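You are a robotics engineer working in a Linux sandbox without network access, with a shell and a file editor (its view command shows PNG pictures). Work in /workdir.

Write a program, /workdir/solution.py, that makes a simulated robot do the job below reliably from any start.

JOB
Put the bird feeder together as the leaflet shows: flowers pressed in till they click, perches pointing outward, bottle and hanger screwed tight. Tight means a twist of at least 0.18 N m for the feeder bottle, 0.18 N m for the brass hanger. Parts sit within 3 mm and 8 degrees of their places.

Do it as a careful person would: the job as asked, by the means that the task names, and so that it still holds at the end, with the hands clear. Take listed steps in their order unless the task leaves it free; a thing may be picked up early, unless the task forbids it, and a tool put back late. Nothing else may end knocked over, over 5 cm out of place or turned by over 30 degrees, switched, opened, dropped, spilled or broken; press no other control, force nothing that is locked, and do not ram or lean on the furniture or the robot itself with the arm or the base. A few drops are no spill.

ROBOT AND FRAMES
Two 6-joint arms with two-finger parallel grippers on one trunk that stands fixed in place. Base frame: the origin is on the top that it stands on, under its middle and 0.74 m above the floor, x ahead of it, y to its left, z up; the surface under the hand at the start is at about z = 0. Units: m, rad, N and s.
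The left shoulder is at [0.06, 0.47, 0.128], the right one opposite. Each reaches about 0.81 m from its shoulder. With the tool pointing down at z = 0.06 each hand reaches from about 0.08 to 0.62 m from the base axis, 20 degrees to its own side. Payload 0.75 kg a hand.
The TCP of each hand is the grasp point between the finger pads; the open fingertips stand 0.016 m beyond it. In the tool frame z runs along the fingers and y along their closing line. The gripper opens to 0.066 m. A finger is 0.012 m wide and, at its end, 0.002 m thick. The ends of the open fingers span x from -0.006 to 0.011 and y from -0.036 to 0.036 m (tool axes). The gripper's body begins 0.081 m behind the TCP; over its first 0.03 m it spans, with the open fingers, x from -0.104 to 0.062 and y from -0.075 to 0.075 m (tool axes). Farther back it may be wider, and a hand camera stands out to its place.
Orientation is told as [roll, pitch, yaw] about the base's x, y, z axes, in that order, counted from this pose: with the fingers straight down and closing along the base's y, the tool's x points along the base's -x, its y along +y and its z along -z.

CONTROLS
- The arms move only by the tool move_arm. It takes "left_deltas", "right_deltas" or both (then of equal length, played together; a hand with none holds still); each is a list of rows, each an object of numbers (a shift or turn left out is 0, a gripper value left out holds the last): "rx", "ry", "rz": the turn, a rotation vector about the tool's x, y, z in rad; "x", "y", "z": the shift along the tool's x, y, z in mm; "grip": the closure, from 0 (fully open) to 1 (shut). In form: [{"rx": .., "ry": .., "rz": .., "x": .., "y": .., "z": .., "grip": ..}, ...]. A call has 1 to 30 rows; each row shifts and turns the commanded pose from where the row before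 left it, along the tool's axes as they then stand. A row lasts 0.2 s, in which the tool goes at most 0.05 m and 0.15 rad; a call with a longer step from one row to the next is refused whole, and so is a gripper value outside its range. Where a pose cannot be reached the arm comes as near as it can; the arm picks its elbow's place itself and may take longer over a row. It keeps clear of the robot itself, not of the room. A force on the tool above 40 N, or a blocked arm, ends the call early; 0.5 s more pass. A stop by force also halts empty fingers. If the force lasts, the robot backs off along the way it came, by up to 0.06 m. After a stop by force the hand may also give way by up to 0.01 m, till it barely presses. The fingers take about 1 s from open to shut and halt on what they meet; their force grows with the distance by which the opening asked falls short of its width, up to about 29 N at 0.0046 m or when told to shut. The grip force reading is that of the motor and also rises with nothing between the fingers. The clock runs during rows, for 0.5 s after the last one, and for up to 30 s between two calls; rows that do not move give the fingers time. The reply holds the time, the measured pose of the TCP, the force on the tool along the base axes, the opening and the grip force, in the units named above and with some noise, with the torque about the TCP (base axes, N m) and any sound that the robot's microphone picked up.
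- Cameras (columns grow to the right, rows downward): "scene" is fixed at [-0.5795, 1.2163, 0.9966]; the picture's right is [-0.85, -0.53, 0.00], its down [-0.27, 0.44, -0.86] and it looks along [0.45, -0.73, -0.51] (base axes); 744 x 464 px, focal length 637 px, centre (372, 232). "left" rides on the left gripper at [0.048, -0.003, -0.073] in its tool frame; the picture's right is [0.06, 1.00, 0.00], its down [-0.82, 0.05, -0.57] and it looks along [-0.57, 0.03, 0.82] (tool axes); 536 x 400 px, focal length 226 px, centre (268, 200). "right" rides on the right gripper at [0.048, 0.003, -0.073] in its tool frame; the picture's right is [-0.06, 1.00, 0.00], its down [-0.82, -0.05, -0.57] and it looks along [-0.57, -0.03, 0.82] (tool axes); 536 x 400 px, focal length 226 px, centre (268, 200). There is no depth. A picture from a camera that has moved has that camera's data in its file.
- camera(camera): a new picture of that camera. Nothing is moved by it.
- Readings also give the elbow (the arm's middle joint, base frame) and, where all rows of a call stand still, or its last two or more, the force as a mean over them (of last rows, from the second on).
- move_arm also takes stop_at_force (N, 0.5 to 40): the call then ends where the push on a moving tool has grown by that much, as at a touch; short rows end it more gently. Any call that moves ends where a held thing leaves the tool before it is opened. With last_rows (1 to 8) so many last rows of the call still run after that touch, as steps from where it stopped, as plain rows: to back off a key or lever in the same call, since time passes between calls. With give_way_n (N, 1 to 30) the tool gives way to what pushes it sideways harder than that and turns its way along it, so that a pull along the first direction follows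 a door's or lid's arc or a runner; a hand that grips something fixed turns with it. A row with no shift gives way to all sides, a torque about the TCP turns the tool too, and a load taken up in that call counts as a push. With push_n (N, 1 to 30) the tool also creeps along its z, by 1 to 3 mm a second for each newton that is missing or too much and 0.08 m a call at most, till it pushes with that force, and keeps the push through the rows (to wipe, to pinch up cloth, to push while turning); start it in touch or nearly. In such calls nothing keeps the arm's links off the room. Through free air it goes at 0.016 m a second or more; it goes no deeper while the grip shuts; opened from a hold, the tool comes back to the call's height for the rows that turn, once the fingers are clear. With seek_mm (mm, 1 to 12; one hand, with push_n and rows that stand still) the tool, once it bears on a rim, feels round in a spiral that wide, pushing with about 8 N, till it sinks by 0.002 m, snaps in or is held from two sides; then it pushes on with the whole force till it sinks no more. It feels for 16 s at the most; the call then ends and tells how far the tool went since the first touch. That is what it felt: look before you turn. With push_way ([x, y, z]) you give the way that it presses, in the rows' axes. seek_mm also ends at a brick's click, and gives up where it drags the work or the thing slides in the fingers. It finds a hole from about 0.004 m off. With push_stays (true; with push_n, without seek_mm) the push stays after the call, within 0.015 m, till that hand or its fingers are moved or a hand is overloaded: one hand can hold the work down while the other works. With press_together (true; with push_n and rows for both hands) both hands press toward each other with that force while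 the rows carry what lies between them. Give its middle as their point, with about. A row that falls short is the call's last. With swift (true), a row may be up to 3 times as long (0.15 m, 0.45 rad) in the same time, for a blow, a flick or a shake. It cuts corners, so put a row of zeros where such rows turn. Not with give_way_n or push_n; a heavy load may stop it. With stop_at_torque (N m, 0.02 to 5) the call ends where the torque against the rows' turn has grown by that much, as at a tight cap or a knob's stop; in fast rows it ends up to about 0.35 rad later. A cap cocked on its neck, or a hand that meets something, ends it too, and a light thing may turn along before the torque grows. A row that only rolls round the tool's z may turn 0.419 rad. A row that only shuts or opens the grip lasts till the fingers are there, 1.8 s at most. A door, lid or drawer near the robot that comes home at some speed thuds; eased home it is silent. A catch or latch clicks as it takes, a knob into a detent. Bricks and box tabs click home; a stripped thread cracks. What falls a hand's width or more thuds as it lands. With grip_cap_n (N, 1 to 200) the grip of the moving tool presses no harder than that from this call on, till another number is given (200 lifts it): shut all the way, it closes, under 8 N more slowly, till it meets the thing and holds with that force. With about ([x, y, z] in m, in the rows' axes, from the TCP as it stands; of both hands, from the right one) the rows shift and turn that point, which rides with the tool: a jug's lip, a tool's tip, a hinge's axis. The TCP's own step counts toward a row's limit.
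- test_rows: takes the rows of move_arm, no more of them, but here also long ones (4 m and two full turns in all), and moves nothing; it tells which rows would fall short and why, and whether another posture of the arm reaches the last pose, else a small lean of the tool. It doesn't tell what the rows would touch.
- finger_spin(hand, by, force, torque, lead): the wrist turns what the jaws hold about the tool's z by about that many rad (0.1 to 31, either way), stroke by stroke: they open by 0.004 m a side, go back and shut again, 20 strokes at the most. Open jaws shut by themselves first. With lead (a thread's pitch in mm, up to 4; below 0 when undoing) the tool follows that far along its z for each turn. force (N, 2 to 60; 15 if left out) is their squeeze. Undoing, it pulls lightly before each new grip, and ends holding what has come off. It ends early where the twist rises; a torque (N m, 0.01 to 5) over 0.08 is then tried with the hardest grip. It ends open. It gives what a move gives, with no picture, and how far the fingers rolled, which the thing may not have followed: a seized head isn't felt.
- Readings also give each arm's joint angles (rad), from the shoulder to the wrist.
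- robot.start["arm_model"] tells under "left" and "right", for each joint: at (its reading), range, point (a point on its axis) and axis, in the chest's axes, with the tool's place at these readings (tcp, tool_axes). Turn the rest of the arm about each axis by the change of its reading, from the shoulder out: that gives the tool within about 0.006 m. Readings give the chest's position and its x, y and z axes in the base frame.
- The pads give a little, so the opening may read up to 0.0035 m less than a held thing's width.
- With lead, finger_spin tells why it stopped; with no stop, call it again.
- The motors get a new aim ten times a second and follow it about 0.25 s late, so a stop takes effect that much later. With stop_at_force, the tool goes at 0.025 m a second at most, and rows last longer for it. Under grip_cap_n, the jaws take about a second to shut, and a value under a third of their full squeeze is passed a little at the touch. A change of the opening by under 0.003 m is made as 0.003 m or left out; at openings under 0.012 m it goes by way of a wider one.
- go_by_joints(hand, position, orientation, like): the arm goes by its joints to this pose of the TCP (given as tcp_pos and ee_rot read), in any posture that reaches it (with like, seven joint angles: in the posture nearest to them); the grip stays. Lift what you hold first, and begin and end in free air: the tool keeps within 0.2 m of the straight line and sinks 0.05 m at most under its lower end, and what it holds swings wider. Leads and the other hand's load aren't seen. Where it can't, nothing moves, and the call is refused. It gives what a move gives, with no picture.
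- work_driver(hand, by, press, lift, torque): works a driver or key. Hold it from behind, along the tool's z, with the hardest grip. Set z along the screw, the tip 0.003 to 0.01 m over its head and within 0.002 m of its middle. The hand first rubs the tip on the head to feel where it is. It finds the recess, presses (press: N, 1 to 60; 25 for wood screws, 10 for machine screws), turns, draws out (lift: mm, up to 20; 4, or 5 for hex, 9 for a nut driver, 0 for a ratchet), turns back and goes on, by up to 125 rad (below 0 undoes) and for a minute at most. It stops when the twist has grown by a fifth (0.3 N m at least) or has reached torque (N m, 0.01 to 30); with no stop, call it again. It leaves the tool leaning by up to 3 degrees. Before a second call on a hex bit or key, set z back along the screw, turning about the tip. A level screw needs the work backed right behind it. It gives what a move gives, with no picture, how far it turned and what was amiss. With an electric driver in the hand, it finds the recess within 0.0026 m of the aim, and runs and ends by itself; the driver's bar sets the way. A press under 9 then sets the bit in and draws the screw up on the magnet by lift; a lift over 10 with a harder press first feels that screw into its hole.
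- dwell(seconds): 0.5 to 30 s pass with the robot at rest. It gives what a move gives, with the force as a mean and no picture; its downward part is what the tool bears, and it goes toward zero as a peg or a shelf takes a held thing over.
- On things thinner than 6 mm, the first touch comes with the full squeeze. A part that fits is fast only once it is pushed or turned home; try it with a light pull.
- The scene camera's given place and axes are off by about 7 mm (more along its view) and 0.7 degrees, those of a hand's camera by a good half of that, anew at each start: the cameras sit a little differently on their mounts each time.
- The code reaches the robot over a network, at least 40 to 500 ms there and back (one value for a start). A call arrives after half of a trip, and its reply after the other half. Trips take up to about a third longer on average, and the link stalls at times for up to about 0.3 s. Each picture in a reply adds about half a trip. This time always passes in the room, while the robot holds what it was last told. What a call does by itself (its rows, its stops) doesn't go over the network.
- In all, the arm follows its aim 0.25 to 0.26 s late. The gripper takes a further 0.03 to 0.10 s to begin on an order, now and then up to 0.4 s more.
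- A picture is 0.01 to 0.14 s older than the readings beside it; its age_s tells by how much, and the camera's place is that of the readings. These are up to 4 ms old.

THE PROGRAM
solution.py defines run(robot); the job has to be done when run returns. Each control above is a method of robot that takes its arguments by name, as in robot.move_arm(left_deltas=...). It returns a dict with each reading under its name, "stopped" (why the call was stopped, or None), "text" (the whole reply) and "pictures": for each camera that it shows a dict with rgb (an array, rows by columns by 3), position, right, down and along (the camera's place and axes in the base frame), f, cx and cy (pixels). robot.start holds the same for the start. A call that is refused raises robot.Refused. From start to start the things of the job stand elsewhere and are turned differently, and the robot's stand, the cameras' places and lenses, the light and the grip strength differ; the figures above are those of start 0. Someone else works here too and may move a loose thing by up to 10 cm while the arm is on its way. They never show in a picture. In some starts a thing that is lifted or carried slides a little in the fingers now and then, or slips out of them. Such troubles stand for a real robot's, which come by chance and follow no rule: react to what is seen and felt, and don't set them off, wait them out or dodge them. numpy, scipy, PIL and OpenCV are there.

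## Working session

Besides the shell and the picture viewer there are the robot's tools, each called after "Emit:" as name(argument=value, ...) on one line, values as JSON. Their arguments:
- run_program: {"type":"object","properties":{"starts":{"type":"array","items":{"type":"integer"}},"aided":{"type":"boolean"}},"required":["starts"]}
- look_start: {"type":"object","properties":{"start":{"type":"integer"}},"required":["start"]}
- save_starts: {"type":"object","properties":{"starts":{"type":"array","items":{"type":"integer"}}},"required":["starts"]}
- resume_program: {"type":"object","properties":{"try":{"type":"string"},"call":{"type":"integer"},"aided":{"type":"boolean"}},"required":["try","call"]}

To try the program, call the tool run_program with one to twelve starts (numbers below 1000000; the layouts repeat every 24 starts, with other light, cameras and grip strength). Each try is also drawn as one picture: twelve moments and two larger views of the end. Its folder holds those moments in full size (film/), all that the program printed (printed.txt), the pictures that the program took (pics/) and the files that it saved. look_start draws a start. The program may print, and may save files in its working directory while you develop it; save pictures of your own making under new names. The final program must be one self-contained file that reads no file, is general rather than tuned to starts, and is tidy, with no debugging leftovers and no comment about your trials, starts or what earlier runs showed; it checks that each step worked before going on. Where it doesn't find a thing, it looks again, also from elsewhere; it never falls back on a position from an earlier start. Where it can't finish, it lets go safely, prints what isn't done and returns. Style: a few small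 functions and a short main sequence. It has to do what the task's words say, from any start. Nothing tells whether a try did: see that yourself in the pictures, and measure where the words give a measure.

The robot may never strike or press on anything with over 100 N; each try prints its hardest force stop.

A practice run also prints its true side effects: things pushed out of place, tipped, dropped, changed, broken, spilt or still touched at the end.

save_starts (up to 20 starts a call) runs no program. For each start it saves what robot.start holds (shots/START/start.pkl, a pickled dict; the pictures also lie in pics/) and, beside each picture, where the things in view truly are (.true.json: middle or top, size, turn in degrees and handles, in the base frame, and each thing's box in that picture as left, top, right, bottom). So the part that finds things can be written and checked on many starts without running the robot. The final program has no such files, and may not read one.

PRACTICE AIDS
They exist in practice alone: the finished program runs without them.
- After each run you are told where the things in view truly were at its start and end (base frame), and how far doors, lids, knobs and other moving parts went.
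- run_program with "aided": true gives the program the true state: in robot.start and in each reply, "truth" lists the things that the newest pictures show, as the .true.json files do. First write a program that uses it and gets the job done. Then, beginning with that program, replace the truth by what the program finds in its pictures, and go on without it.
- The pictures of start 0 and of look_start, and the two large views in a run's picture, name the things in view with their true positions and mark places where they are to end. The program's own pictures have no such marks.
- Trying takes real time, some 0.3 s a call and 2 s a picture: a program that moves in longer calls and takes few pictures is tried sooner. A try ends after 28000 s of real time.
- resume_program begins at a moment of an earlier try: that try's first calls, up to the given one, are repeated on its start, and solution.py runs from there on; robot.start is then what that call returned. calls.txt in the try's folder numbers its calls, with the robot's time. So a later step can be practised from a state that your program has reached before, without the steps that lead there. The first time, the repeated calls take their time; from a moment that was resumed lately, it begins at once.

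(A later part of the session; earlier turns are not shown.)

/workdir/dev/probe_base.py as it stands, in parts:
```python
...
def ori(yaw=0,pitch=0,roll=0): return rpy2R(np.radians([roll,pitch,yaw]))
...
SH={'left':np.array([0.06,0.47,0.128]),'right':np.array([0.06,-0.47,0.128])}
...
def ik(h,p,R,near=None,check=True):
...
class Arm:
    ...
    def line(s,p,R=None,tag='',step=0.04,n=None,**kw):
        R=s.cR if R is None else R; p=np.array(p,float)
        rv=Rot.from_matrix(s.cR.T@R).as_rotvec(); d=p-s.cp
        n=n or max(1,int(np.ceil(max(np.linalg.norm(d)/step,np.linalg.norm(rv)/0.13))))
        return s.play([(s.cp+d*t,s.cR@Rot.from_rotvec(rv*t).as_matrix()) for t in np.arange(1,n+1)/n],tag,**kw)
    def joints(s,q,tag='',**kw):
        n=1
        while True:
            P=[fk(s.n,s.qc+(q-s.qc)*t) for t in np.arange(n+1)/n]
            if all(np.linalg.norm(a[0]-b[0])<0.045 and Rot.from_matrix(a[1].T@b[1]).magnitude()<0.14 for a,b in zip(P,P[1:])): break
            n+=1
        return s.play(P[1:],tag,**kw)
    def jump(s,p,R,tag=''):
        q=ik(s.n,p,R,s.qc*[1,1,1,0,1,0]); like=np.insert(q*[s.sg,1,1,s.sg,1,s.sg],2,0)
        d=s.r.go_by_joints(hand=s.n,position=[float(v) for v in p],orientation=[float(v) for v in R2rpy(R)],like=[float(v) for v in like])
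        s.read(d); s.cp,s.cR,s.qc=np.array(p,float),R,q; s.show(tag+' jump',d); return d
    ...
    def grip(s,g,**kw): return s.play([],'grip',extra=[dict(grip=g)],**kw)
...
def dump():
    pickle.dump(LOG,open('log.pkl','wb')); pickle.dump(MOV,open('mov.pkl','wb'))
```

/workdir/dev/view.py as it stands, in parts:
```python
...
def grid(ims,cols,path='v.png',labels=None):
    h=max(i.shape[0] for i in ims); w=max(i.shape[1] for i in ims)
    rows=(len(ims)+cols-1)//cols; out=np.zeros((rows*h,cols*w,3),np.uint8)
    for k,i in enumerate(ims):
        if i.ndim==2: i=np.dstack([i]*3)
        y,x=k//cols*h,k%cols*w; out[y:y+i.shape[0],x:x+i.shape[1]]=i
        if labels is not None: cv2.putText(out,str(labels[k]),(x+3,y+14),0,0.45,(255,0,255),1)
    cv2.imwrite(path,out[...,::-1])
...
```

```bash
cd /workdir; cat > dev/vis0.py <<'E'
import cv2, numpy as np
from scipy.spatial.transform import Rotation
np.set_printoptions(precision=4,suppress=True,linewidth=220)
cv2.setNumThreads(1)
def rot(v): return cv2.Rodrigues(np.asarray(v,float))[0]
def rotvec(R): return Rotation.from_matrix(R[:3,:3]).as_rotvec()
def pose(p=(0,0,0),R=np.eye(3)):
    T=np.eye(4); T[:3,:3]=R[:3,:3]; T[:3,3]=p; return T
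def inv(T): return pose(-T[:3,:3].T@T[:3,3],T[:3,:3].T)
def apply(T,P): return P@T[:3,:3].T+T[:3,3]
def Rx(a): return rot([a,0,0])
def Ry(a): return rot([0,a,0])
def Rz(a): return rot([0,0,a])
def circle(r,z,n=32,x=0,y=0):
    a=np.arange(n)*2*np.pi/n
    return np.c_[x+r*np.cos(a),y+r*np.sin(a),np.full(n,z)]
def lathe(prof,n=32,x=0,y=0): return np.vstack([circle(r,z,n,x,y) for r,z in prof])
def box(x0,x1,y0,y1,z0,z1): return np.array([[x,y,z] for x in(x0,x1) for y in(y0,y1) for z in(z0,z1)],float)
def ring(prof,n):
    cs=[circle(r,z,n) for r,z in prof]
    return [np.array([c[j%n] for c in cs for j in(i,i+1)]) for i in range(n)]
def ramp(x,a,b): return np.clip((x-a)/(b-a),0,1)
class Pic:
    def __init__(s,p):
        s.raw=p['rgb']; s.f=p['f']; s.c=np.array([p['cx'],p['cy']])-0.5
        s.T=pose(p['position'],Rotation.from_matrix(np.c_[p['right'],p['down'],p['along']]).as_matrix())
        s.rgb=p['rgb'].astype(np.float32); s._m={}
        sm=s.rgb[::4,::4].reshape(-1,3); r,g,b=sm.T
        t=(g>r*1.08)&(g>b*1.03)&(r>0.6*g)&(g>60)
        s.table=np.median(sm[t],0) if t.sum()>50 else np.array([130,160,125.])
        n=cv2.GaussianBlur(s.rgb,(0,0),0.7)*(np.array([130,162,126.])/s.table).astype(np.float32)+6
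        s.a=np.log(n[...,0]/n[...,1]); s.b=np.log(n[...,2]/n[...,1]); s.l=n.max(2)/168
        s.hide=np.zeros(s.a.shape,np.uint8)
    def m(s,k):
        if k not in s._m:
            a,b,l=s.a,s.b,s.l
            s._m[k]={'red':lambda:ramp(a,0.2,0.5)*ramp(b,-0.5,-0.3),
              'yellow':lambda:ramp(b,-0.5,-0.95)*ramp(a,0.7,0.5)*ramp(a,-0.3,-0.1),
              'brass':lambda:ramp(b,-0.4,-0.7)*ramp(a,-0.2,0),
              'black':lambda:ramp(l,0.75,0.5)*ramp(a,-0.2,-0.08)*ramp(a,0.45,0.25)*ramp(b,-0.4,-0.2),
              'white':lambda:ramp(l,0.3,0.5)*ramp(a+b,-0.35,-0.15)*ramp(a,0.3,0.15),
              'green':lambda:ramp(a,-0.28,-0.45),
              'wood':lambda:ramp(a,-0.08,0.1)*ramp(a,0.6,0.45)*ramp(b,-0.95,-0.7)*ramp(b,-0.1,-0.2),
              'dark':lambda:ramp(l,0.75,0.25)}[k]().astype(np.float32)
        return s._m[k]
    def proj(s,P): return P[:,:2]/np.maximum(P[:,2:],1e-3)*s.f+s.c
def outline(pic,pieces,T,gap=3.):
    """pieces in object frame, T camera<-object"""
    mask=np.zeros(pic.a.shape,np.uint8); X=[];N=[]
    for P in pieces:
        C=apply(T,P)
        if C[:,2].min()<0.01: continue
        U=pic.proj(C); h=cv2.convexHull(U.astype(np.float32),returnPoints=False)[:,0]
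        cv2.fillConvexPoly(mask,(np.clip(U[h],-2000,2000)*16).astype(np.int32),1,8,4)
        x,n=sample(P[h],U[h],C[h,2],gap); X.append(x); N.append(n)
    X=np.vstack(X);N=np.vstack(N); U=pic.proj(apply(T,X))
    o=np.round(U+2*N).astype(int); ok=(o[:,0]>1)&(o[:,1]>1)&(o[:,0]<mask.shape[1]-2)&(o[:,1]<mask.shape[0]-2)
    ok[ok]=mask[o[ok,1],o[ok,0]]==0
    return X[ok],N[ok],mask
def sample(P,U,Z,gap):
    D=np.roll(U,-1,0)-U; L=np.hypot(*D.T)+1e-9; S=np.r_[0,np.cumsum(L)]
    s=(np.arange(max(int(min(S[-1],3000)/gap),4))+.5); s*=S[-1]/len(s)
    i=np.searchsorted(S,s)-1; j=(i+1)%len(P); t=(s-S[i])/L[i]; t=t*Z[i]/(t*Z[i]+(1-t)*Z[j])
    n=np.c_[D[i,1],-D[i,0]]/L[i,None]
    if np.sum(U[:,0]*D[:,1]-U[:,1]*D[:,0])<0: n=-n
    return P[i]+t[:,None]*(P[j]-P[i]),n
def grab(im,U): 
    U=U.astype(np.float32); return cv2.remap(im,U[...,0],U[...,1],cv2.INTER_LINEAR,borderMode=cv2.BORDER_REPLICATE)
def edges(pic,k,U,N,reach):
    s=np.arange(-reach-2,reach+2.1,1.)
    p=grab(pic.m(k),U[:,None]+s[:,None]*N[:,None])
    r=(p[:,:-4]+p[:,1:-3]-p[:,3:-1]-p[:,4:])/2
    i=np.argmax(r*(1-0.4*(s[2:-2]/reach)**2),1); w=r[np.arange(len(U)),i]; d=s[2:-2][i]
    for _ in range(2):
        c=grab(pic.rgb,U[:,None]+(d[:,None]+np.arange(-2.25,2.3,.5))[...,None]*N[:,None])
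        a=c[:,:2].mean(1); b=c[:,-2:].mean(1)
        t=np.clip(((c-b[:,None])*(a-b)[:,None]).sum(2)/(((a-b)**2).sum(1)[:,None]+1),0,1)
        d=d+(t.sum(1)*.5-2.5)
    E=U+d[:,None]*N
    hid=grab(pic.hide,E[:,None]+np.array([-2,0,2.])[:,None]*N[:,None]).max(1)>0
    H,W=pic.a.shape; hid|=(E[:,0]<3)|(E[:,1]<3)|(E[:,0]>W-4)|(E[:,1]>H-4)
    return E,np.where(hid,0,ramp(w,0.15,0.5))
def features(pic,shape,T,gap=3.):
    out=[]
    for k,pcs in shape['solid'].items():
        X,N,_=outline(pic,pcs,T,gap); out.append((k,X,N))
    eye=inv(T)[:3,3]
    for k,P,nz in shape.get('marks',[]):
        v=eye-P.mean(0); C=apply(T,P)
        if v@nz>0.35*np.linalg.norm(v) and C[:,2].min()>0.01:
            X,N=sample(P,pic.proj(C),C[:,2],gap*0.7); out.append((k,X,N))
    return out
def match(pic,shape,T,reach):
    X=[];N=[];E=[];W=[]
    for k,x,n in features(pic,shape,T):
        if not len(x): continue
        e,w=edges(pic,k,pic.proj(apply(T,x)),n,reach); X.append(x);N.append(n);E.append(e);W.append(w)
    return np.vstack(X),np.vstack(N),np.vstack(E),np.concatenate(W)
def system(pic,T,X,N,E,W,scale):
    C=apply(T,X); r=((E-pic.proj(C))*N).sum(1)
    g=np.c_[N,-(N*C[:,:2]).sum(1)/C[:,2]]*pic.f/C[:,2:]
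    g=g@T[:3,:3]
    J=np.c_[g,np.cross(X,g)]; w=W/(1+(r/scale)**2)**2
    return J,r,w
def fit(pic,shape,T,reaches=(16,12,8,5,3,3,3),prior=(0.01,0.1)):
    for reach in reaches:
        m=match(pic,shape,T,reach)
        for it in range(3):
            J,r,w=system(pic,T,*m,max(reach/2.5,1.0))
            H=J.T@(J*w[:,None])+np.diag(np.repeat(1/np.array(prior)**2,3))*reach/3
            d=np.linalg.solve(H,J.T@(w*r)); T=T@pose(d[:3],rot(d[3:]))
    J,r,w=system(pic,T,*m,1.0)
    return T,np.sqrt((w*r*r).sum()/w.sum()),w.sum(),len(w)
def draw(pic,shape,T,s=2,roi=None,gamma=1):
    im=cv2.resize((255*(pic.raw/255.)**gamma).astype(np.uint8),None,fx=s,fy=s,interpolation=cv2.INTER_CUBIC); A=[]
    for k,x,n in features(pic,shape,T,2):
        U=(pic.proj(apply(T,x))+.5)*s-.5; A.append(U)
        for u in U: cv2.circle(im,(int(round(u[0])),int(round(u[1]))),0 if s<3 else 1,(0,255,255) if k!='dark' else (255,255,0),-1)
    if roi:
        c=(np.vstack(A).min(0)+np.vstack(A).max(0))/2
        im=cv2.warpAffine(im,np.array([[1,0,roi*s-int(c[0])],[0,1,roi*s-int(c[1])]],float),(2*roi*s,2*roi*s))
    return im
def hide_fingers(pic):
    m=((pic.l<0.42)&(np.abs(pic.a)<0.35)).astype(np.uint8); m[:130]=0
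    m=cv2.morphologyEx(m,cv2.MORPH_OPEN,np.ones((5,5)))
    n,lab,st,_=cv2.connectedComponentsWithStats(m)
    big=np.isin(lab,[i for i in range(1,n) if st[i,4]>6000]).astype(np.uint8)
    pic.hide=cv2.dilate(big,np.ones((7,7)))
E
cat > dev/fitdish.py <<'E'
import sys; sys.path.insert(0,'dev')
from vis0 import *; from view import grid
import pickle
P0=dict(R=68,H=22,ch=2,pr=50,prr=9,pz=32,ph=4,phz=30.5,sr=80,sw=9,sz=22,sh=4.7,shz=20.5,nr=15,nr2=12,nz2=41,disc=9.5)
def dish(p):
    q={k:v/1000 for k,v in p.items()}; g=lambda k:q[k]
    S=[lathe([(q['R'],0),(q['R'],q['H']-q['ch']),(q['R']-q['ch'],q['H'])],72),lathe([(q['nr'],0.02),(q['nr'],q['nz2']),(q['nr2'],0.044)])]; M=[('dark',circle(q['disc'],0.044),np.array([0,0,1.]))]
    for i in range(4):
        T=pose(R=Rz(i*np.pi/2))
        S+=[apply(T,lathe([(q['prr'],0.02),(q['prr'],q['pz'])],24,q['pr'])),apply(T,box(0.06,0.089,-q['sw'],q['sw'],0,q['sz']))]
        M+=[('dark',apply(T,circle(q['ph'],q['phz'],24,q['pr'])),np.array([0,0,1.])),('dark',apply(T,np.array([[q['sr']+a*q['sh'],b*q['sh'],q['shz']] for a,b in[(1,1),(-1,1),(-1,-1),(1,-1)]])),np.array([0,0,1.]))]
    return dict(solid={'red':S},marks=M)
def load(name,runs=('006_start4','006_start20','006_start9','006_start15')):
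    out=[]
    for run in runs:
        for i,((k,t),h,d,l,qc) in enumerate(pickle.load(open(f'runs/{run}/log.pkl','rb'))):
            if name in k[0]:
                pic=Pic(d['pictures'][h]); hide_fingers(pic); pic.tag=f'{run[9:]}:{i}'; pic.h=h; pic.last=l; out.append((pic,t))
    return out
def calib(mk,P,data,Ts,keys,iters=4,reach=3):
    P=dict(P)
    for it in range(iters):
        sh=mk(P); Hs=np.eye(len(keys))*0.5; gs=np.zeros(len(keys)); tot=[]
        pert=[mk({**P,k:P[k]+0.1}) for k in keys]
        for i,(pic,t) in enumerate(data):
            Ts[i],rms,n,_=fit(pic,sh,Ts[i],(reach,3)); tot.append(rms); T=Ts[i]
            X,N,E,W=match(pic,sh,T,reach); J,r,w=system(pic,T,X,N,E,W,1.2); U=pic.proj(apply(T,X))
            from scipy.spatial import cKDTree
            Jp=[]
            for s2 in pert:
                f2=features(pic,s2,T,0.5); U2=pic.proj(apply(T,np.vstack([x for _,x,_ in f2]))); N2=np.vstack([x for _,_,x in f2])
                dd,j=cKDTree(np.c_[U2,N2*3]).query(np.c_[U,N*3]); v=((U2[j]-U)*N).sum(1)/0.1; Jp.append(np.where(dd<1.5,v,0))
            Jp=np.array(Jp).T; A=J.T@(J*w[:,None])+np.eye(6)*1e-3; B=J.T@(Jp*w[:,None])
            Hs+=Jp.T@(Jp*w[:,None])-B.T@np.linalg.solve(A,B); gs+=Jp.T@(w*r)-B.T@np.linalg.solve(A,J.T@(w*r))
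        d=np.linalg.solve(Hs,gs)
        for k,v in zip(keys,d): P[k]=round(P[k]+float(np.clip(v,-1,1)),2)
        print(np.mean(tot).round(3),P)
    print('sd',dict(zip(keys,np.sqrt(np.diag(np.linalg.inv(Hs))).round(2).tolist())))
    return P
if __name__=='__main__':
    data=load('dish'); sh=dish(P0); Ts=[]
    for pic,t in data:
        T=inv(pic.T)@pose([*t['centre'][:2],0],Rz(np.radians(t['yaw'])))
        T,*r=fit(pic,sh,T,(24,20,16,12,8,5,3,3)); Ts.append(T); print(pic.tag,r)
    P=calib(dish,P0,data,Ts,['R','H','ch','pr','ph','phz','sr','sw','sz','sh','shz','disc'],6)
    grid([draw(pic,dish(P),T)[:560] for (pic,t),T in list(zip(data,Ts))[::3]],2)
    for (pic,t),T in zip(data,Ts):
        C=pose([*t['centre'][:2],0],Rz(np.radians(t['yaw'])))@inv(T)
        tool=pose(pic.last[pic.h+'_tcp_pos'],Rotation.from_euler('xyz',pic.last[pic.h+'_ee_rot']).as_matrix()@np.diag([-1,1,-1]))
        tt=C@inv(pic.T)@tool
        print(pic.tag,pic.h,'cam dp',((C-pic.T)[:3,3]*1000).round(1),'tcp dp',((tt-tool)[:3,3]*1000).round(1),'rot world',np.degrees(rotvec(C@inv(pic.T))).round(2),'rot tool',np.degrees(rotvec(inv(tool)@tt)).round(2))
E
time python3 dev/fitdish.py
```

```text
4:23 [np.float64(0.4807643369811918), np.float64(228.9090235260917), 545]
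4:24 [np.float64(0.5510469887806443), np.float64(141.13082495521826), 548]
4:25 [np.float64(0.5173290812882627), np.float64(156.40776524655666), 492]
4:26 [np.float64(0.4242998467179039), np.float64(257.17323068706895), 554]
4:27 [np.float64(0.4594440261385053), np.float64(182.02548943035418), 526]
4:28 [np.float64(0.473024155453559), np.float64(224.50045739682784), 550]
20:31 [np.float64(0.4309842782744859), np.float64(176.81258254770046), 532]
9:0 [np.float64(0.38499112343893493), np.float64(218.6344850472705), 548]
9:1 [np.float64(0.49638997922641453), np.float64(172.55926387329646), 564]
9:2 [np.float64(0.5471610696752723), np.float64(171.2313840076187), 503]
9:3 [np.float64(0.4074923462962691), np.float64(241.21509834590952), 554]
9:4 [np.float64(0.4991301213502596), np.float64(187.6921491675032), 556]
9:5 [np.float64(0.40106589627702727), np.float64(208.62627723565566), 562]
15:27 [np.float64(0.48124078292124783), np.float64(181.68974202255828), 490]
15:28 [np.float64(0.5358746571713288), np.float64(181.95767351227914), 514]
15:29 [np.float64(0.47757963209081156), np.float64(174.35851597064558), 463]
0.47 {'R': 68.63, 'H': 21.0, 'ch': 2.0, 'pr': 49.96, 'prr': 9, 'pz': 32, 'ph': 4.15, 'phz': 30.43, 'sr': 80.01, 'sw': 9.0, 'sz': 21.22, 'sh': 4.35, 'shz': 19.62, 'nr': 15, 'nr2': 12, 'nz2': 41, 'disc': 9.51}
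0.37 {'R': 69.18, 'H': 20.64, 'ch': 2.6, 'pr': 49.98, 'prr': 9, 'pz': 32, 'ph': 4.2, 'phz': 30.24, 'sr': 80.01, 'sw': 8.98, 'sz': 20.86, 'sh': 4.26, 'shz': 19.22, 'nr': 15, 'nr2': 12, 'nz2': 41, 'disc': 9.5}
0.339 {'R': 69.63, 'H': 20.67, 'ch': 3.4, 'pr': 50.0, 'prr': 9, 'pz': 32, 'ph': 4.21, 'phz': 30.09, 'sr': 80.02, 'sw': 8.94, 'sz': 20.71, 'sh': 4.25, 'shz': 19.03, 'nr': 15, 'nr2': 12, 'nz2': 41, 'disc': 9.48}
0.31 {'R': 69.86, 'H': 20.63, 'ch': 3.84, 'pr': 50.0, 'prr': 9, 'pz': 32, 'ph': 4.22, 'phz': 29.95, 'sr': 80.03, 'sw': 8.92, 'sz': 20.58, 'sh': 4.25, 'shz': 18.88, 'nr': 15, 'nr2': 12, 'nz2': 41, 'disc': 9.45}
0.292 {'R': 69.93, 'H': 20.62, 'ch': 4.03, 'pr': 50.0, 'prr': 9, 'pz': 32, 'ph': 4.22, 'phz': 29.86, 'sr': 80.03, 'sw': 8.91, 'sz': 20.5, 'sh': 4.25, 'shz': 18.78, 'nr': 15, 'nr2': 12, 'nz2': 41, 'disc': 9.44}
0.29 {'R': 69.95, 'H': 20.67, 'ch': 4.2, 'pr': 50.0, 'prr': 9, 'pz': 32, 'ph': 4.22, 'phz': 29.78, 'sr': 80.04, 'sw': 8.9, 'sz': 20.43, 'sh': 4.25, 'shz': 18.69, 'nr': 15, 'nr2': 12, 'nz2': 41, 'disc': 9.42}
sd {'R': 0.03, 'H': 0.19, 'ch': 0.22, 'pr': 0.03, 'ph': 0.02, 'phz': 0.08, 'sr': 0.04, 'sw': 0.03, 'sz': 0.08, 'sh': 0.02, 'shz': 0.08, 'disc': 0.07}
4:23 right cam dp [ 1.   0.7 -5.9] tcp dp [-0.8  1.  -6.4] rot world [ 0.62  0.2  -1.9 ] rot tool [-0.03  0.66  1.9 ]
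4:24 right cam dp [ 1.   2.4 -6.1] tcp dp [ 0.5  1.3 -6.5] rot world [ 1.37  0.04 -1.76] rot tool [-0.51  0.34  2.15]
4:25 right cam dp [-0.9  4.2 -5.4] tcp dp [ 0.5  3.7 -4.8] rot world [ 1.18  1.   -1.75] rot tool [-0.29 -0.57  2.25]
4:26 right cam dp [-2.   2.1 -7.2] tcp dp [-0.9  2.1 -6.8] rot world [ 0.7   0.18 -1.88] rot tool [-0.5  -0.54  1.88]
4:27 right cam dp [-2.8  0.5 -6.2] tcp dp [-1.5  2.3 -5.4] rot world [ 0.21  0.65 -1.96] rot tool [ 0.47 -0.69  1.9 ]
4:28 right cam dp [-1.  -1.3 -6.7] tcp dp [-1.6  1.  -6.5] rot world [ 0.62  0.28 -1.92] rot tool [ 0.68 -0.18  1.91]
20:31 right cam dp [ 2. 12. -5.] tcp dp [ 2.6 12.4 -3. ] rot world [ 1.37 -0.63 -0.28] rot tool [-0.22 -1.44  0.48]
9:0 left cam dp [-4.9  4.1 -9. ] tcp dp [ -3.6   5.8 -10. ] rot world [ 2.8  -0.82  2.24] rot tool [ 2.66  1.12 -2.28]
9:1 left cam dp [-8.4 -4.6 -8.4] tcp dp [ -7.8  -2.6 -11.5] rot world [3.04 0.79 1.1 ] rot tool [ 1.28  2.41 -1.9 ]
9:2 left cam dp [  0.9 -10.8  -8.7] tcp dp [ 1.4 -9.4 -9.8] rot world [1.14 0.11 0.6 ] rot tool [-0.96  0.86 -0.1 ]
9:3 left cam dp [  0.4  -8.9 -10.7] tcp dp [  2.8  -4.4 -11.2] rot world [ 2.47 -1.08  2.07] rot tool [-2.52  0.9  -2.11]
9:4 left cam dp [10.9 -3.8 -9.2] tcp dp [11.6 -0.5 -5.3] rot world [ 1.74 -2.44  1.73] rot tool [-1.17 -2.88 -1.52]
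9:5 left cam dp [  7.2   3.4 -13.2] tcp dp [  6.9   6.9 -10.7] rot world [ 2.85 -1.19  2.08] rot tool [ 0.97 -2.91 -2.12]
15:27 right cam dp [ 1.4 -2.  -3.4] tcp dp [-2.  -6.1 -6. ] rot world [ 0.12  2.09 -3.54] rot tool [1.88 2.1  3.  ]
15:28 right cam dp [-0.1 -7.7 -2.9] tcp dp [  1.6 -10.8  -5.7] rot world [-0.09  3.18 -3.56] rot tool [-0.22  1.95  4.34]
15:29 right cam dp [ 5.  -9.1 -0.6] tcp dp [ 5.  -8.2  0.7] rot world [-0.73  2.95 -2.17] rot tool [-1.72 -1.06  3.14]
real	0m13.273s
user	0m11.143s
sys	0m0.333s
```

View /workdir/v.png

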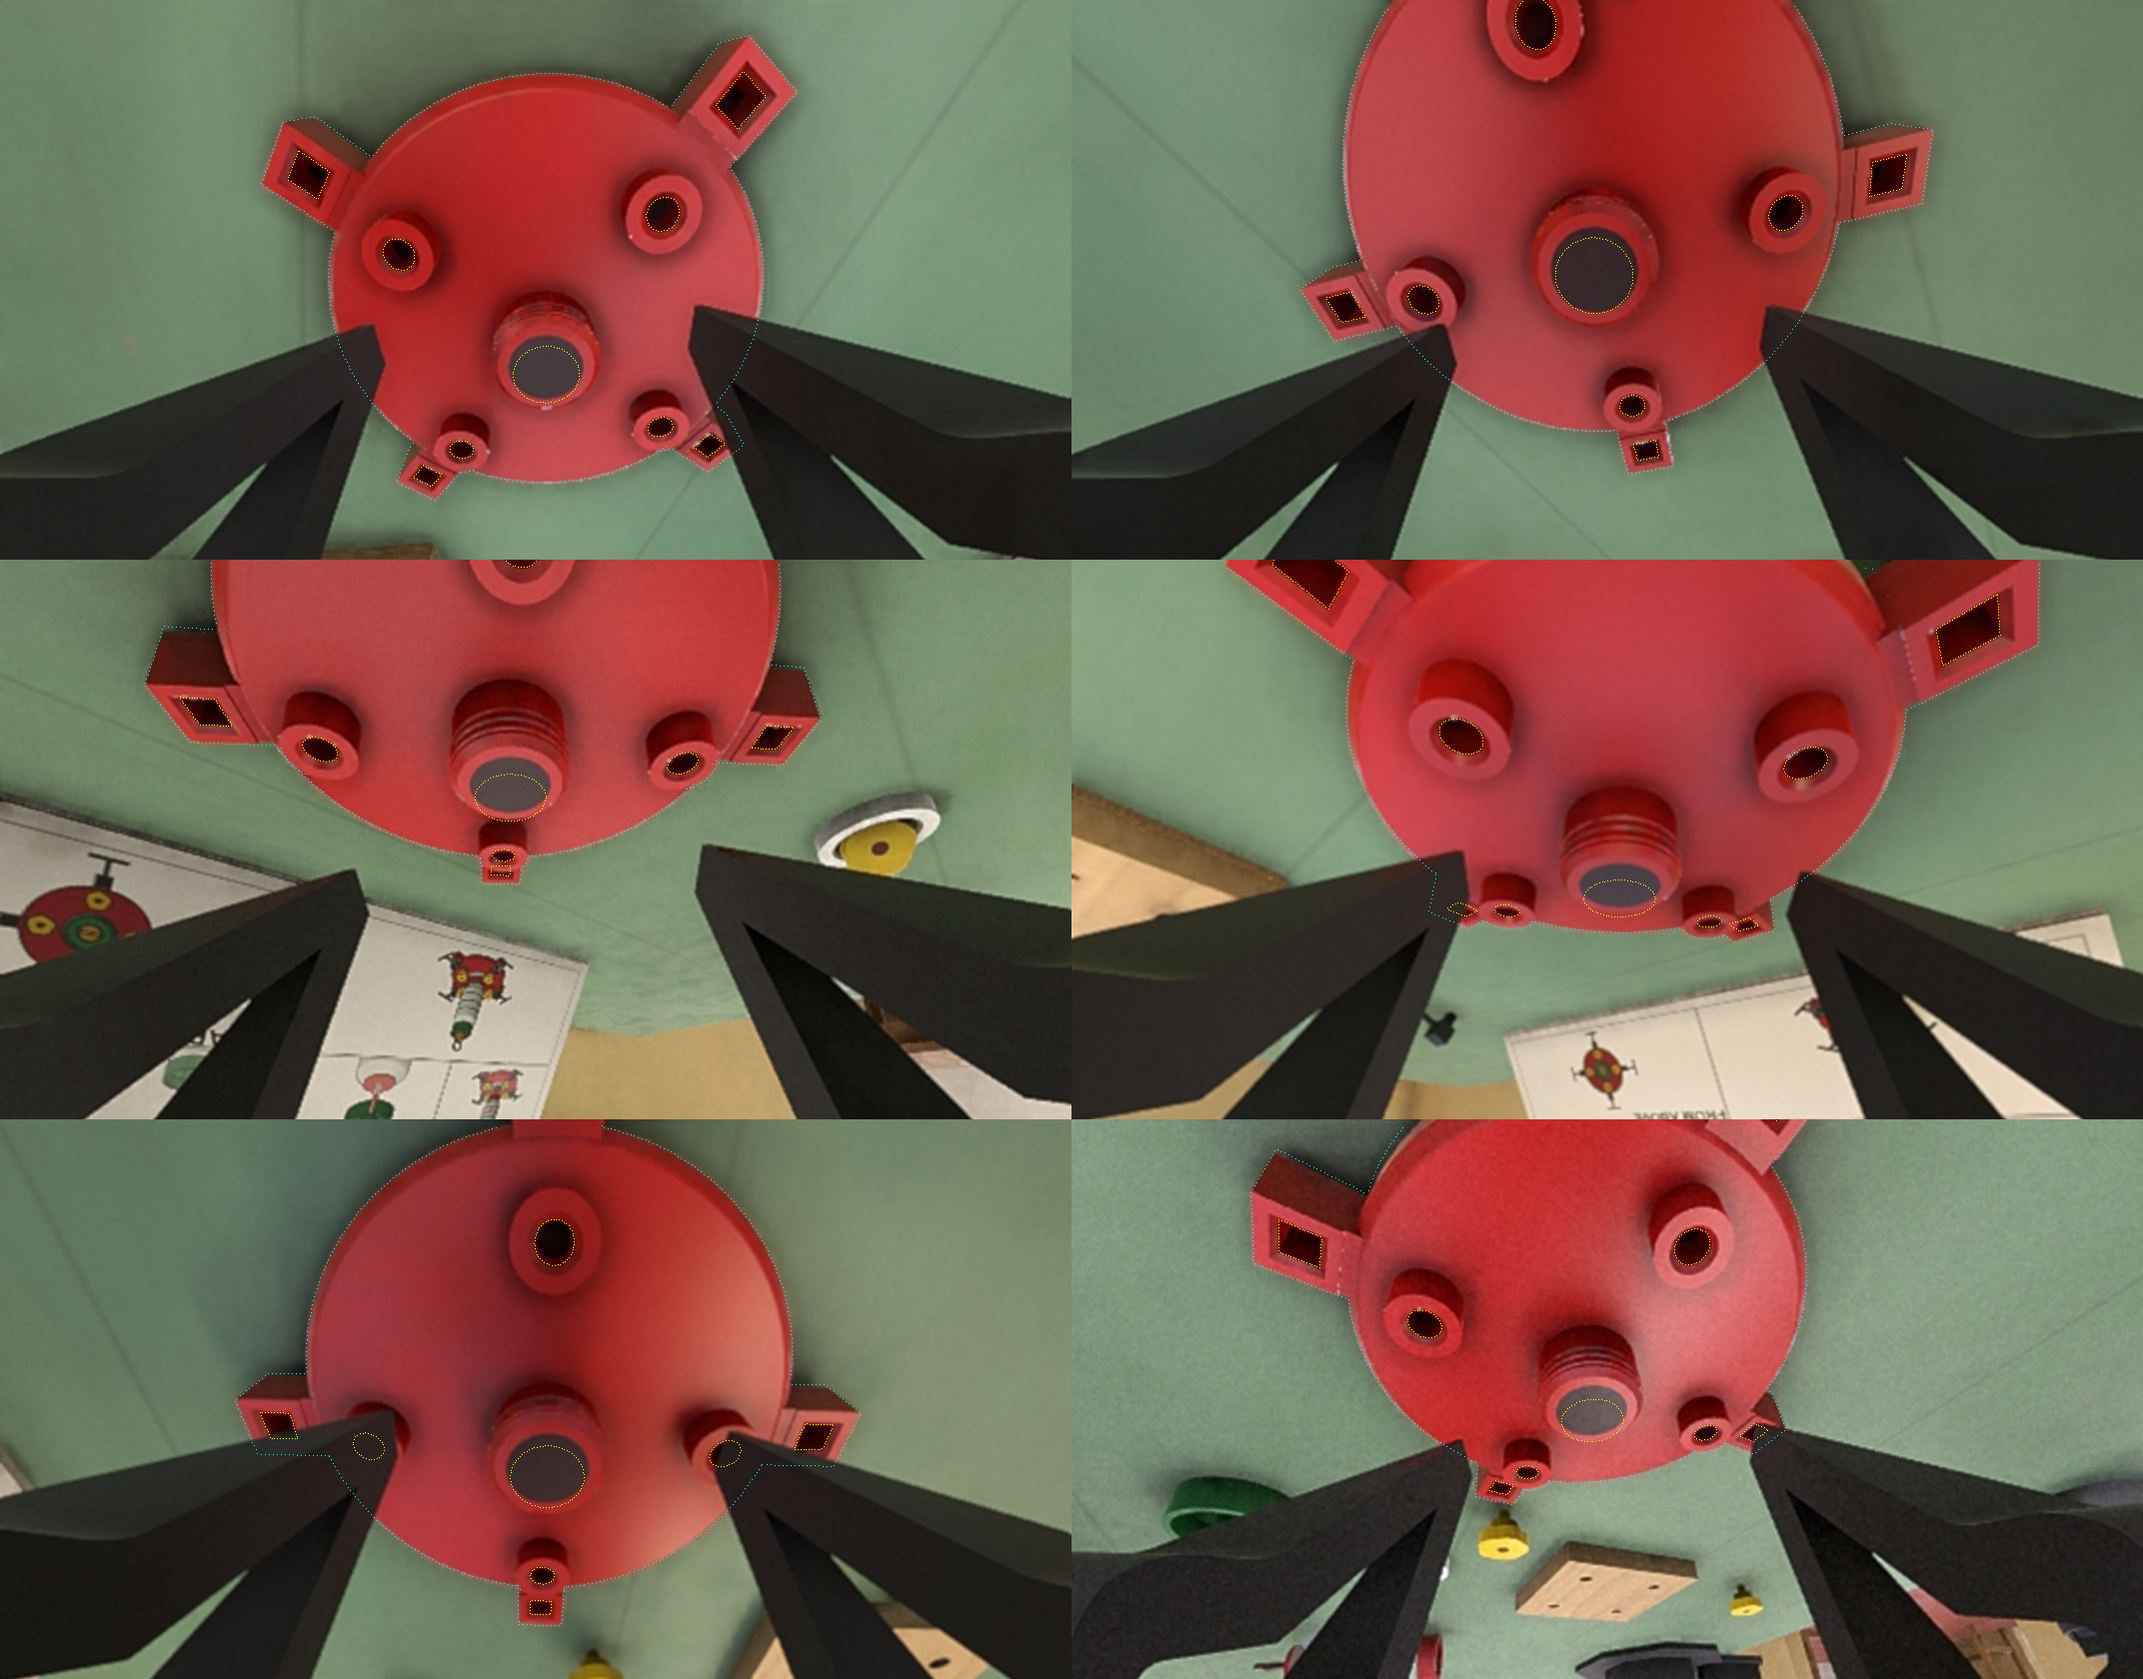

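```bash
cd /workdir; cat dev/probe_base.py > solution.py; cat >> solution.py <<'E'
def run(robot):
    try: main(robot)
    finally: dump()
def main(robot):
    A={h:Arm(robot,h) for h in SH}
    T=robot.start['truth']
    t=[t for t in T if 'dish' in t['name']][0]; c=np.array(t['centre'])
    A['right'].jump([0.25,-0.45,0.25],ori(20))
    A['left'].jump([0.25,0.45,0.25],ori(-20))
    rng=np.random.default_rng(0)
    for h in ['left','right']:
        a=A[h]; s=np.sign(SH[h][1]); P=[]
        while len(P)<34:
            p=np.array([c[0]+rng.uniform(-0.06,0.22),c[1]+s*rng.uniform(-0.1,0.25),rng.uniform(0.1,0.25)])
            R=ori(rng.uniform(-180,180),rng.uniform(-50,25),rng.uniform(-15,15)); q=ik(h,p,R)
            if q is None or q[4]<0.35 or abs(q[3])>1.2 or np.hypot(*p[:2])<0.2: continue
            v=R.T@(c-p)-[0.048,0,-0.073]; d=np.linalg.norm(v); an=np.degrees(np.arctan2(-v[0],v[2]))
            if d>0.33 or not 10<an<32 or abs(v[1])/d>0.3: continue
            P.append((p,R,q))
        P.sort(key=lambda x:x[2][5])
        for i,(p,R,q) in enumerate(P):
            if i==0: a.jump(p,R)
            else: a.joints(q,'v')
            a.pic((('dish',),t))
        a.line(a.cp+[0,0,0.05])
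        a.jump([0.42,0.45*s,0.12],ori(0,30))
        for g in [0,0.25,0.5,0.75,0.9,1]:
            a.grip(g); a.pic((('finger',),g))
        a.grip(0)
        a.jump([0.25,0.45*s,0.25],ori(-20*s))
E
```

```text
(no output)
```

Emit:
run_program(starts=[2,6,26,30], aided=true)

```text
start 2: the program ran to its end; ended at 194 s after 170 calls; force stops 0; side effects: none; picture: runs/007_start2/film.png
truly, at the start (base frame, m): feeder dish middle [0.221, 0.004, 0.022], turned 85.0 degrees; black perch middle [0.298, -0.396, 0.008], turned -59.0 degrees; black perch middle [0.117, -0.167, 0.008], turned 13.0 degrees; black perch middle [0.526, -0.152, 0.008], turned -142.0 degrees; black perch middle [0.501, 0.021, 0.008], turned 111.0 degrees; white seal middle [0.091, 0.259, 0.005], turned -61.0 degrees; green ant moat middle [0.488, 0.373, 0.011], turned 59.0 degrees; yellow flower middle [0.375, -0.005, 0.013], turned -73.0 degrees; yellow flower middle [0.429, 0.234, 0.013], turned 138.0 degrees; yellow flower middle [0.239, 0.403, 0.013], turned 44.0 degrees; yellow flower middle [0.372, 0.044, 0.013], turned -95.0 degrees; feeder bottle middle [0.488, 0.13, 0.029], turned -12.0 degrees; brass hanger middle [0.205, -0.334, 0.009], turned -3.0 degrees; perch holder middle [0.33, -0.235, 0.009], turned -90.0 degrees; flower holder middle [0.28, 0.21, 0.008], turned -90.0 degrees; leaflet middle [0.718, 0.037, 0.133], turned -86.0 degrees
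truly, at the end (base frame, m): feeder dish middle [0.221, 0.004, 0.022], turned 85.0 degrees; black perch middle [0.298, -0.396, 0.008], turned -59.0 degrees; black perch middle [0.117, -0.167, 0.008], turned 13.0 degrees; black perch middle [0.526, -0.152, 0.008], turned -142.0 degrees; black perch middle [0.501, 0.021, 0.008], turned 111.0 degrees; green ant moat middle [0.488, 0.373, 0.011], turned 59.0 degrees; yellow flower middle [0.375, -0.005, 0.013], turned -73.0 degrees; yellow flower middle [0.429, 0.234, 0.013], turned 138.0 degrees; yellow flower middle [0.239, 0.403, 0.013], turned 44.0 degrees; yellow flower middle [0.372, 0.044, 0.013], turned -95.0 degrees; feeder bottle middle [0.488, 0.13, 0.029], turned -12.0 degrees; brass hanger middle [0.205, -0.334, 0.009], turned -3.0 degrees; perch holder middle [0.33, -0.235, 0.009], turned -90.0 degrees; flower holder middle [0.28, 0.21, 0.008], turned -90.0 degrees

start 6: the program ran to its end; ended at 162 s after 170 calls; force stops 0; side effects: none; picture: runs/007_start6/film.png
truly, at the start (base frame, m): feeder dish middle [0.21, 0.002, 0.022], turned 61.0 degrees; black perch middle [0.218, -0.268, 0.008], turned -170.0 degrees; black perch middle [0.393, -0.032, 0.008], turned -39.0 degrees; black perch middle [0.472, -0.46, 0.008], turned -90.0 degrees; black perch middle [0.475, -0.161, 0.008], turned 96.0 degrees; white seal middle [0.345, 0.392, 0.005], turned -45.0 degrees; green ant moat middle [0.253, 0.417, 0.011], turned 105.0 degrees; yellow flower middle [0.478, 0.082, 0.013], turned 135.0 degrees; yellow flower middle [0.366, 0.096, 0.013], turned -73.0 degrees; yellow flower middle [0.4, 0.204, 0.013], turned 8.0 degrees; yellow flower middle [0.194, 0.323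, 0.013], turned -178.0 degrees; feeder bottle middle [0.547, 0.366, 0.029], turned -151.0 degrees; brass hanger middle [0.141, -0.188, 0.009], turned 105.0 degrees; perch holder middle [0.333, -0.248, 0.009], turned -85.0 degrees; flower holder middle [0.287, 0.232, 0.008], turned -91.0 degrees; leaflet middle [0.685, -0.013, 0.133], turned -84.0 degrees
truly, at the end (base frame, m): feeder dish middle [0.21, 0.002, 0.022], turned 61.0 degrees; black perch middle [0.218, -0.268, 0.008], turned -170.0 degrees; black perch middle [0.393, -0.032, 0.008], turned -39.0 degrees; black perch middle [0.472, -0.46, 0.008], turned -90.0 degrees; black perch middle [0.475, -0.161, 0.008], turned 96.0 degrees; white seal middle [0.345, 0.392, 0.005], turned -45.0 degrees; green ant moat middle [0.253, 0.417, 0.011], turned 105.0 degrees; yellow flower middle [0.478, 0.082, 0.013], turned 135.0 degrees; yellow flower middle [0.366, 0.096, 0.013], turned -73.0 degrees; yellow flower middle [0.4, 0.204, 0.013], turned 8.0 degrees; yellow flower middle [0.194, 0.323, 0.013], turned -178.0 degrees; feeder bottle middle [0.547, 0.366, 0.029], turned -151.0 degrees; brass hanger middle [0.141, -0.188, 0.009], turned 105.0 degrees; perch holder middle [0.333, -0.248, 0.009], turned -85.0 degrees; flower holder middle [0.287, 0.232, 0.008], turned -91.0 degrees

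start 26: the program ran to its end; ended at 151 s after 170 calls; force stops 0; side effects: none; picture: runs/007_start26/film.png
truly, at the start (base frame, m): feeder dish middle [0.221, 0.004, 0.022], turned 85.0 degrees; black perch middle [0.298, -0.396, 0.008], turned -59.0 degrees; black perch middle [0.117, -0.167, 0.008], turned 13.0 degrees; black perch middle [0.526, -0.152, 0.008], turned -142.0 degrees; black perch middle [0.501, 0.021, 0.008], turned 111.0 degrees; white seal middle [0.091, 0.259, 0.005], turned -61.0 degrees; green ant moat middle [0.488, 0.373, 0.011], turned 59.0 degrees; yellow flower middle [0.375, -0.005, 0.013], turned -73.0 degrees; yellow flower middle [0.429, 0.234, 0.013], turned 138.0 degrees; yellow flower middle [0.239, 0.403, 0.013], turned 44.0 degrees; yellow flower middle [0.372, 0.044, 0.013], turned -95.0 degrees; feeder bottle middle [0.488, 0.13, 0.029], turned -12.0 degrees; brass hanger middle [0.205, -0.334, 0.009], turned -3.0 degrees; perch holder middle [0.33, -0.235, 0.009], turned -90.0 degrees; flower holder middle [0.28, 0.21, 0.008], turned -90.0 degrees; leaflet middle [0.718, 0.037, 0.133], turned -86.0 degrees
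truly, at the end (base frame, m): feeder dish middle [0.221, 0.004, 0.022], turned 85.0 degrees; black perch middle [0.298, -0.396, 0.008], turned -59.0 degrees; black perch middle [0.117, -0.167, 0.008], turned 13.0 degrees; black perch middle [0.526, -0.152, 0.008], turned -142.0 degrees; black perch middle [0.501, 0.021, 0.008], turned 111.0 degrees; white seal middle [0.091, 0.259, 0.005], turned -61.0 degrees; yellow flower middle [0.375, -0.005, 0.013], turned -73.0 degrees; yellow flower middle [0.429, 0.234, 0.013], turned 138.0 degrees; yellow flower middle [0.372, 0.044, 0.013], turned -95.0 degrees; feeder bottle middle [0.488, 0.13, 0.029], turned -12.0 degrees; brass hanger middle [0.205, -0.334, 0.009], turned -3.0 degrees; perch holder middle [0.33, -0.235, 0.009], turned -90.0 degrees; flower holder middle [0.28, 0.21, 0.008], turned -90.0 degrees

start 30: the program ran to its end; ended at 148 s after 170 calls; force stops 0; side effects: none; picture: runs/007_start30/film.png
truly, at the start (base frame, m): feeder dish middle [0.21, 0.002, 0.022], turned 61.0 degrees; black perch middle [0.218, -0.268, 0.008], turned -170.0 degrees; black perch middle [0.393, -0.032, 0.008], turned -39.0 degrees; black perch middle [0.472, -0.46, 0.008], turned -90.0 degrees; black perch middle [0.475, -0.161, 0.008], turned 96.0 degrees; white seal middle [0.345, 0.392, 0.005], turned -45.0 degrees; green ant moat middle [0.253, 0.417, 0.011], turned 105.0 degrees; yellow flower middle [0.478, 0.082, 0.013], turned 135.0 degrees; yellow flower middle [0.366, 0.096, 0.013], turned -73.0 degrees; yellow flower middle [0.4, 0.204, 0.013], turned 8.0 degrees; yellow flower middle [0.194, 0.323, 0.013], turned -178.0 degrees; feeder bottle middle [0.547, 0.366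, 0.029], turned -151.0 degrees; brass hanger middle [0.141, -0.188, 0.009], turned 105.0 degrees; perch holder middle [0.333, -0.248, 0.009], turned -85.0 degrees; flower holder middle [0.287, 0.232, 0.008], turned -91.0 degrees; leaflet middle [0.685, -0.013, 0.133], turned -84.0 degrees
truly, at the end (base frame, m): feeder dish middle [0.21, 0.002, 0.022], turned 61.0 degrees; black perch middle [0.218, -0.268, 0.008], turned -170.0 degrees; black perch middle [0.393, -0.032, 0.008], turned -39.0 degrees; black perch middle [0.472, -0.46, 0.008], turned -90.0 degrees; black perch middle [0.475, -0.161, 0.008], turned 96.0 degrees; white seal middle [0.345, 0.392, 0.005], turned -45.0 degrees; green ant moat middle [0.253, 0.417, 0.011], turned 105.0 degrees; yellow flower middle [0.478, 0.082, 0.013], turned 135.0 degrees; yellow flower middle [0.366, 0.096, 0.013], turned -73.0 degrees; yellow flower middle [0.4, 0.204, 0.013], turned 8.0 degrees; yellow flower middle [0.194, 0.323, 0.013], turned -178.0 degrees; feeder bottle middle [0.547, 0.366, 0.029], turned -151.0 degrees; brass hanger middle [0.141, -0.188, 0.009], turned 105.0 degrees; perch holder middle [0.333, -0.248, 0.009], turned -85.0 degrees; flower holder middle [0.287, 0.232, 0.008], turned -91.0 degrees
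```

```bash
cd /workdir; sed -i "s/(q\['nr2'\],0.044)/(q['nr2'],q['nz'])/; s/circle(q\['disc'\],0.044)/circle(q['disc'],q['nz'])/; s/^P0=.*/P0=dict(R=70,H=20,ch=3.5,pr=50,prr=9,pz=31,ph=4.2,phz=29.6,sr=80,sw=9,sz=20.2,sh=4.25,shz=18.5,nr=15,nr2=12,nz2=39,disc=10,nz=42,z0=0)/; s/q\['sw'\],0,q\['sz'\]/q['sw'],q['z0'],q['sz']/" dev/fitdish.py
cat > dev/kin2.py <<'E'
import sys; sys.path.insert(0,'dev')
from fitdish import *
data=load('dish'); sh=dish(P0); Ts=[]
for pic,t in data:
    T=inv(pic.T)@pose([*t['centre'][:2],0],Rz(np.radians(t['yaw'])))
    T,*r=fit(pic,sh,T,(24,20,16,12,8,5,3,3)); Ts.append(T)
P=calib(dish,P0,data,Ts,['R','H','ch','pr','ph','phz','sr','sw','sz','sh','shz','disc','nz'],6)
sh=dish(P); out=[]
for run in ['007_start2','007_start6','007_start26','007_start30']:
    for pic,t in load('dish',[run]):
        T=inv(pic.T)@pose([*t['centre'][:2],0],Rz(np.radians(t['yaw'])))
        T,rms,n,N=fit(pic,sh,T,(24,20,16,12,8,5,3,3))
        J,r,w=system(pic,T,*match(pic,sh,T,3),1.0)
        out.append(dict(run=run,h=pic.h,T=T,rms=rms,n=n,N=N,H=J.T@(J*w[:,None]),cam=pic.T,last={k:v for k,v in pic.last.items() if k not in('truth','pictures')},t=t))
pickle.dump(out,open('dev/kin2.pkl','wb'))
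print([(round(o['rms'],2),round(o['n']/o['N'],2)) for o in out[::9]])
E
time python3 dev/kin2.py
```

```text
0.312 {'R': 69.95, 'H': 19.74, 'ch': 3.97, 'pr': 50.01, 'prr': 9, 'pz': 31, 'ph': 4.21, 'phz': 29.01, 'sr': 80.02, 'sw': 8.96, 'sz': 19.62, 'sh': 4.25, 'shz': 17.93, 'nr': 15, 'nr2': 12, 'nz2': 39, 'disc': 10.62, 'nz': 41.0, 'z0': 0}
0.303 {'R': 69.95, 'H': 19.7, 'ch': 4.2, 'pr': 50.01, 'prr': 9, 'pz': 31, 'ph': 4.22, 'phz': 28.8, 'sr': 80.03, 'sw': 8.93, 'sz': 19.43, 'sh': 4.25, 'shz': 17.71, 'nr': 15, 'nr2': 12, 'nz2': 39, 'disc': 10.74, 'nz': 40.0, 'z0': 0}
0.292 {'R': 69.94, 'H': 19.63, 'ch': 4.27, 'pr': 50.0, 'prr': 9, 'pz': 31, 'ph': 4.22, 'phz': 28.67, 'sr': 80.03, 'sw': 8.93, 'sz': 19.29, 'sh': 4.25, 'shz': 17.58, 'nr': 15, 'nr2': 12, 'nz2': 39, 'disc': 10.77, 'nz': 39.0, 'z0': 0}
0.257 {'R': 69.94, 'H': 19.55, 'ch': 4.24, 'pr': 50.0, 'prr': 9, 'pz': 31, 'ph': 4.22, 'phz': 28.61, 'sr': 80.03, 'sw': 8.93, 'sz': 19.23, 'sh': 4.25, 'shz': 17.52, 'nr': 15, 'nr2': 12, 'nz2': 39, 'disc': 10.78, 'nz': 38.85, 'z0': 0}
0.255 {'R': 69.94, 'H': 19.51, 'ch': 4.22, 'pr': 50.0, 'prr': 9, 'pz': 31, 'ph': 4.22, 'phz': 28.59, 'sr': 80.03, 'sw': 8.94, 'sz': 19.2, 'sh': 4.25, 'shz': 17.5, 'nr': 15, 'nr2': 12, 'nz2': 39, 'disc': 10.78, 'nz': 38.82, 'z0': 0}
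0.255 {'R': 69.94, 'H': 19.49, 'ch': 4.21, 'pr': 50.0, 'prr': 9, 'pz': 31, 'ph': 4.22, 'phz': 28.58, 'sr': 80.03, 'sw': 8.94, 'sz': 19.2, 'sh': 4.25, 'shz': 17.5, 'nr': 15, 'nr2': 12, 'nz2': 39, 'disc': 10.78, 'nz': 38.81, 'z0': 0}
sd {'R': 0.03, 'H': 0.2, 'ch': 0.22, 'pr': 0.03, 'ph': 0.02, 'phz': 0.07, 'sr': 0.04, 'sw': 0.03, 'sz': 0.08, 'sh': 0.02, 'shz': 0.07, 'disc': 0.03, 'nz': 0.08}
[(np.float64(0.28), np.float64(0.72)), (np.float64(0.32), np.float64(0.57)), (np.float64(0.3), np.float64(0.61)), (np.float64(0.37), np.float64(0.6)), (np.float64(0.32), np.float64(0.62)), (np.float64(0.44), np.float64(0.45)), (np.float64(0.36), np.float64(0.56)), (np.float64(0.28), np.float64(0.68)), (np.float64(0.33), np.float64(0.52)), (np.float64(0.25), np.float64(0.84)), (np.float64(0.26), np.float64(0.75)), (np.float64(0.29), np.float64(0.59)), (np.float64(0.55), np.float64(0.42)), (np.float64(0.4), np.float64(0.51)), (np.float64(0.33), np.float64(0.75)), (np.float64(0.26), np.float64(0.83)), (np.float64(0.4), np.float64(0.61)), (np.float64(0.37), np.float64(0.56)), (np.float64(0.43), np.float64(0.48)), (np.float64(0.24), np.float64(0.81)), (np.float64(0.34), np.float64(0.49)), (np.float64(0.28), np.float64(0.7)), (np.float64(0.42), np.float64(0.4)), (np.float64(0.34), np.float64(0.67)), (np.float64(0.26), np.float64(0.82)), (np.float64(0.37), np.float64(0.57)), (np.float64(0.34), np.float64(0.69)), (np.float64(0.38), np.float64(0.62)), (np.float64(0.52), np.float64(0.43)), (np.float64(0.37), np.float64(0.6)), (np.float64(0.35), np.float64(0.69))]
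real	0m41.370s
user	0m36.852s
sys	0m1.476s
```

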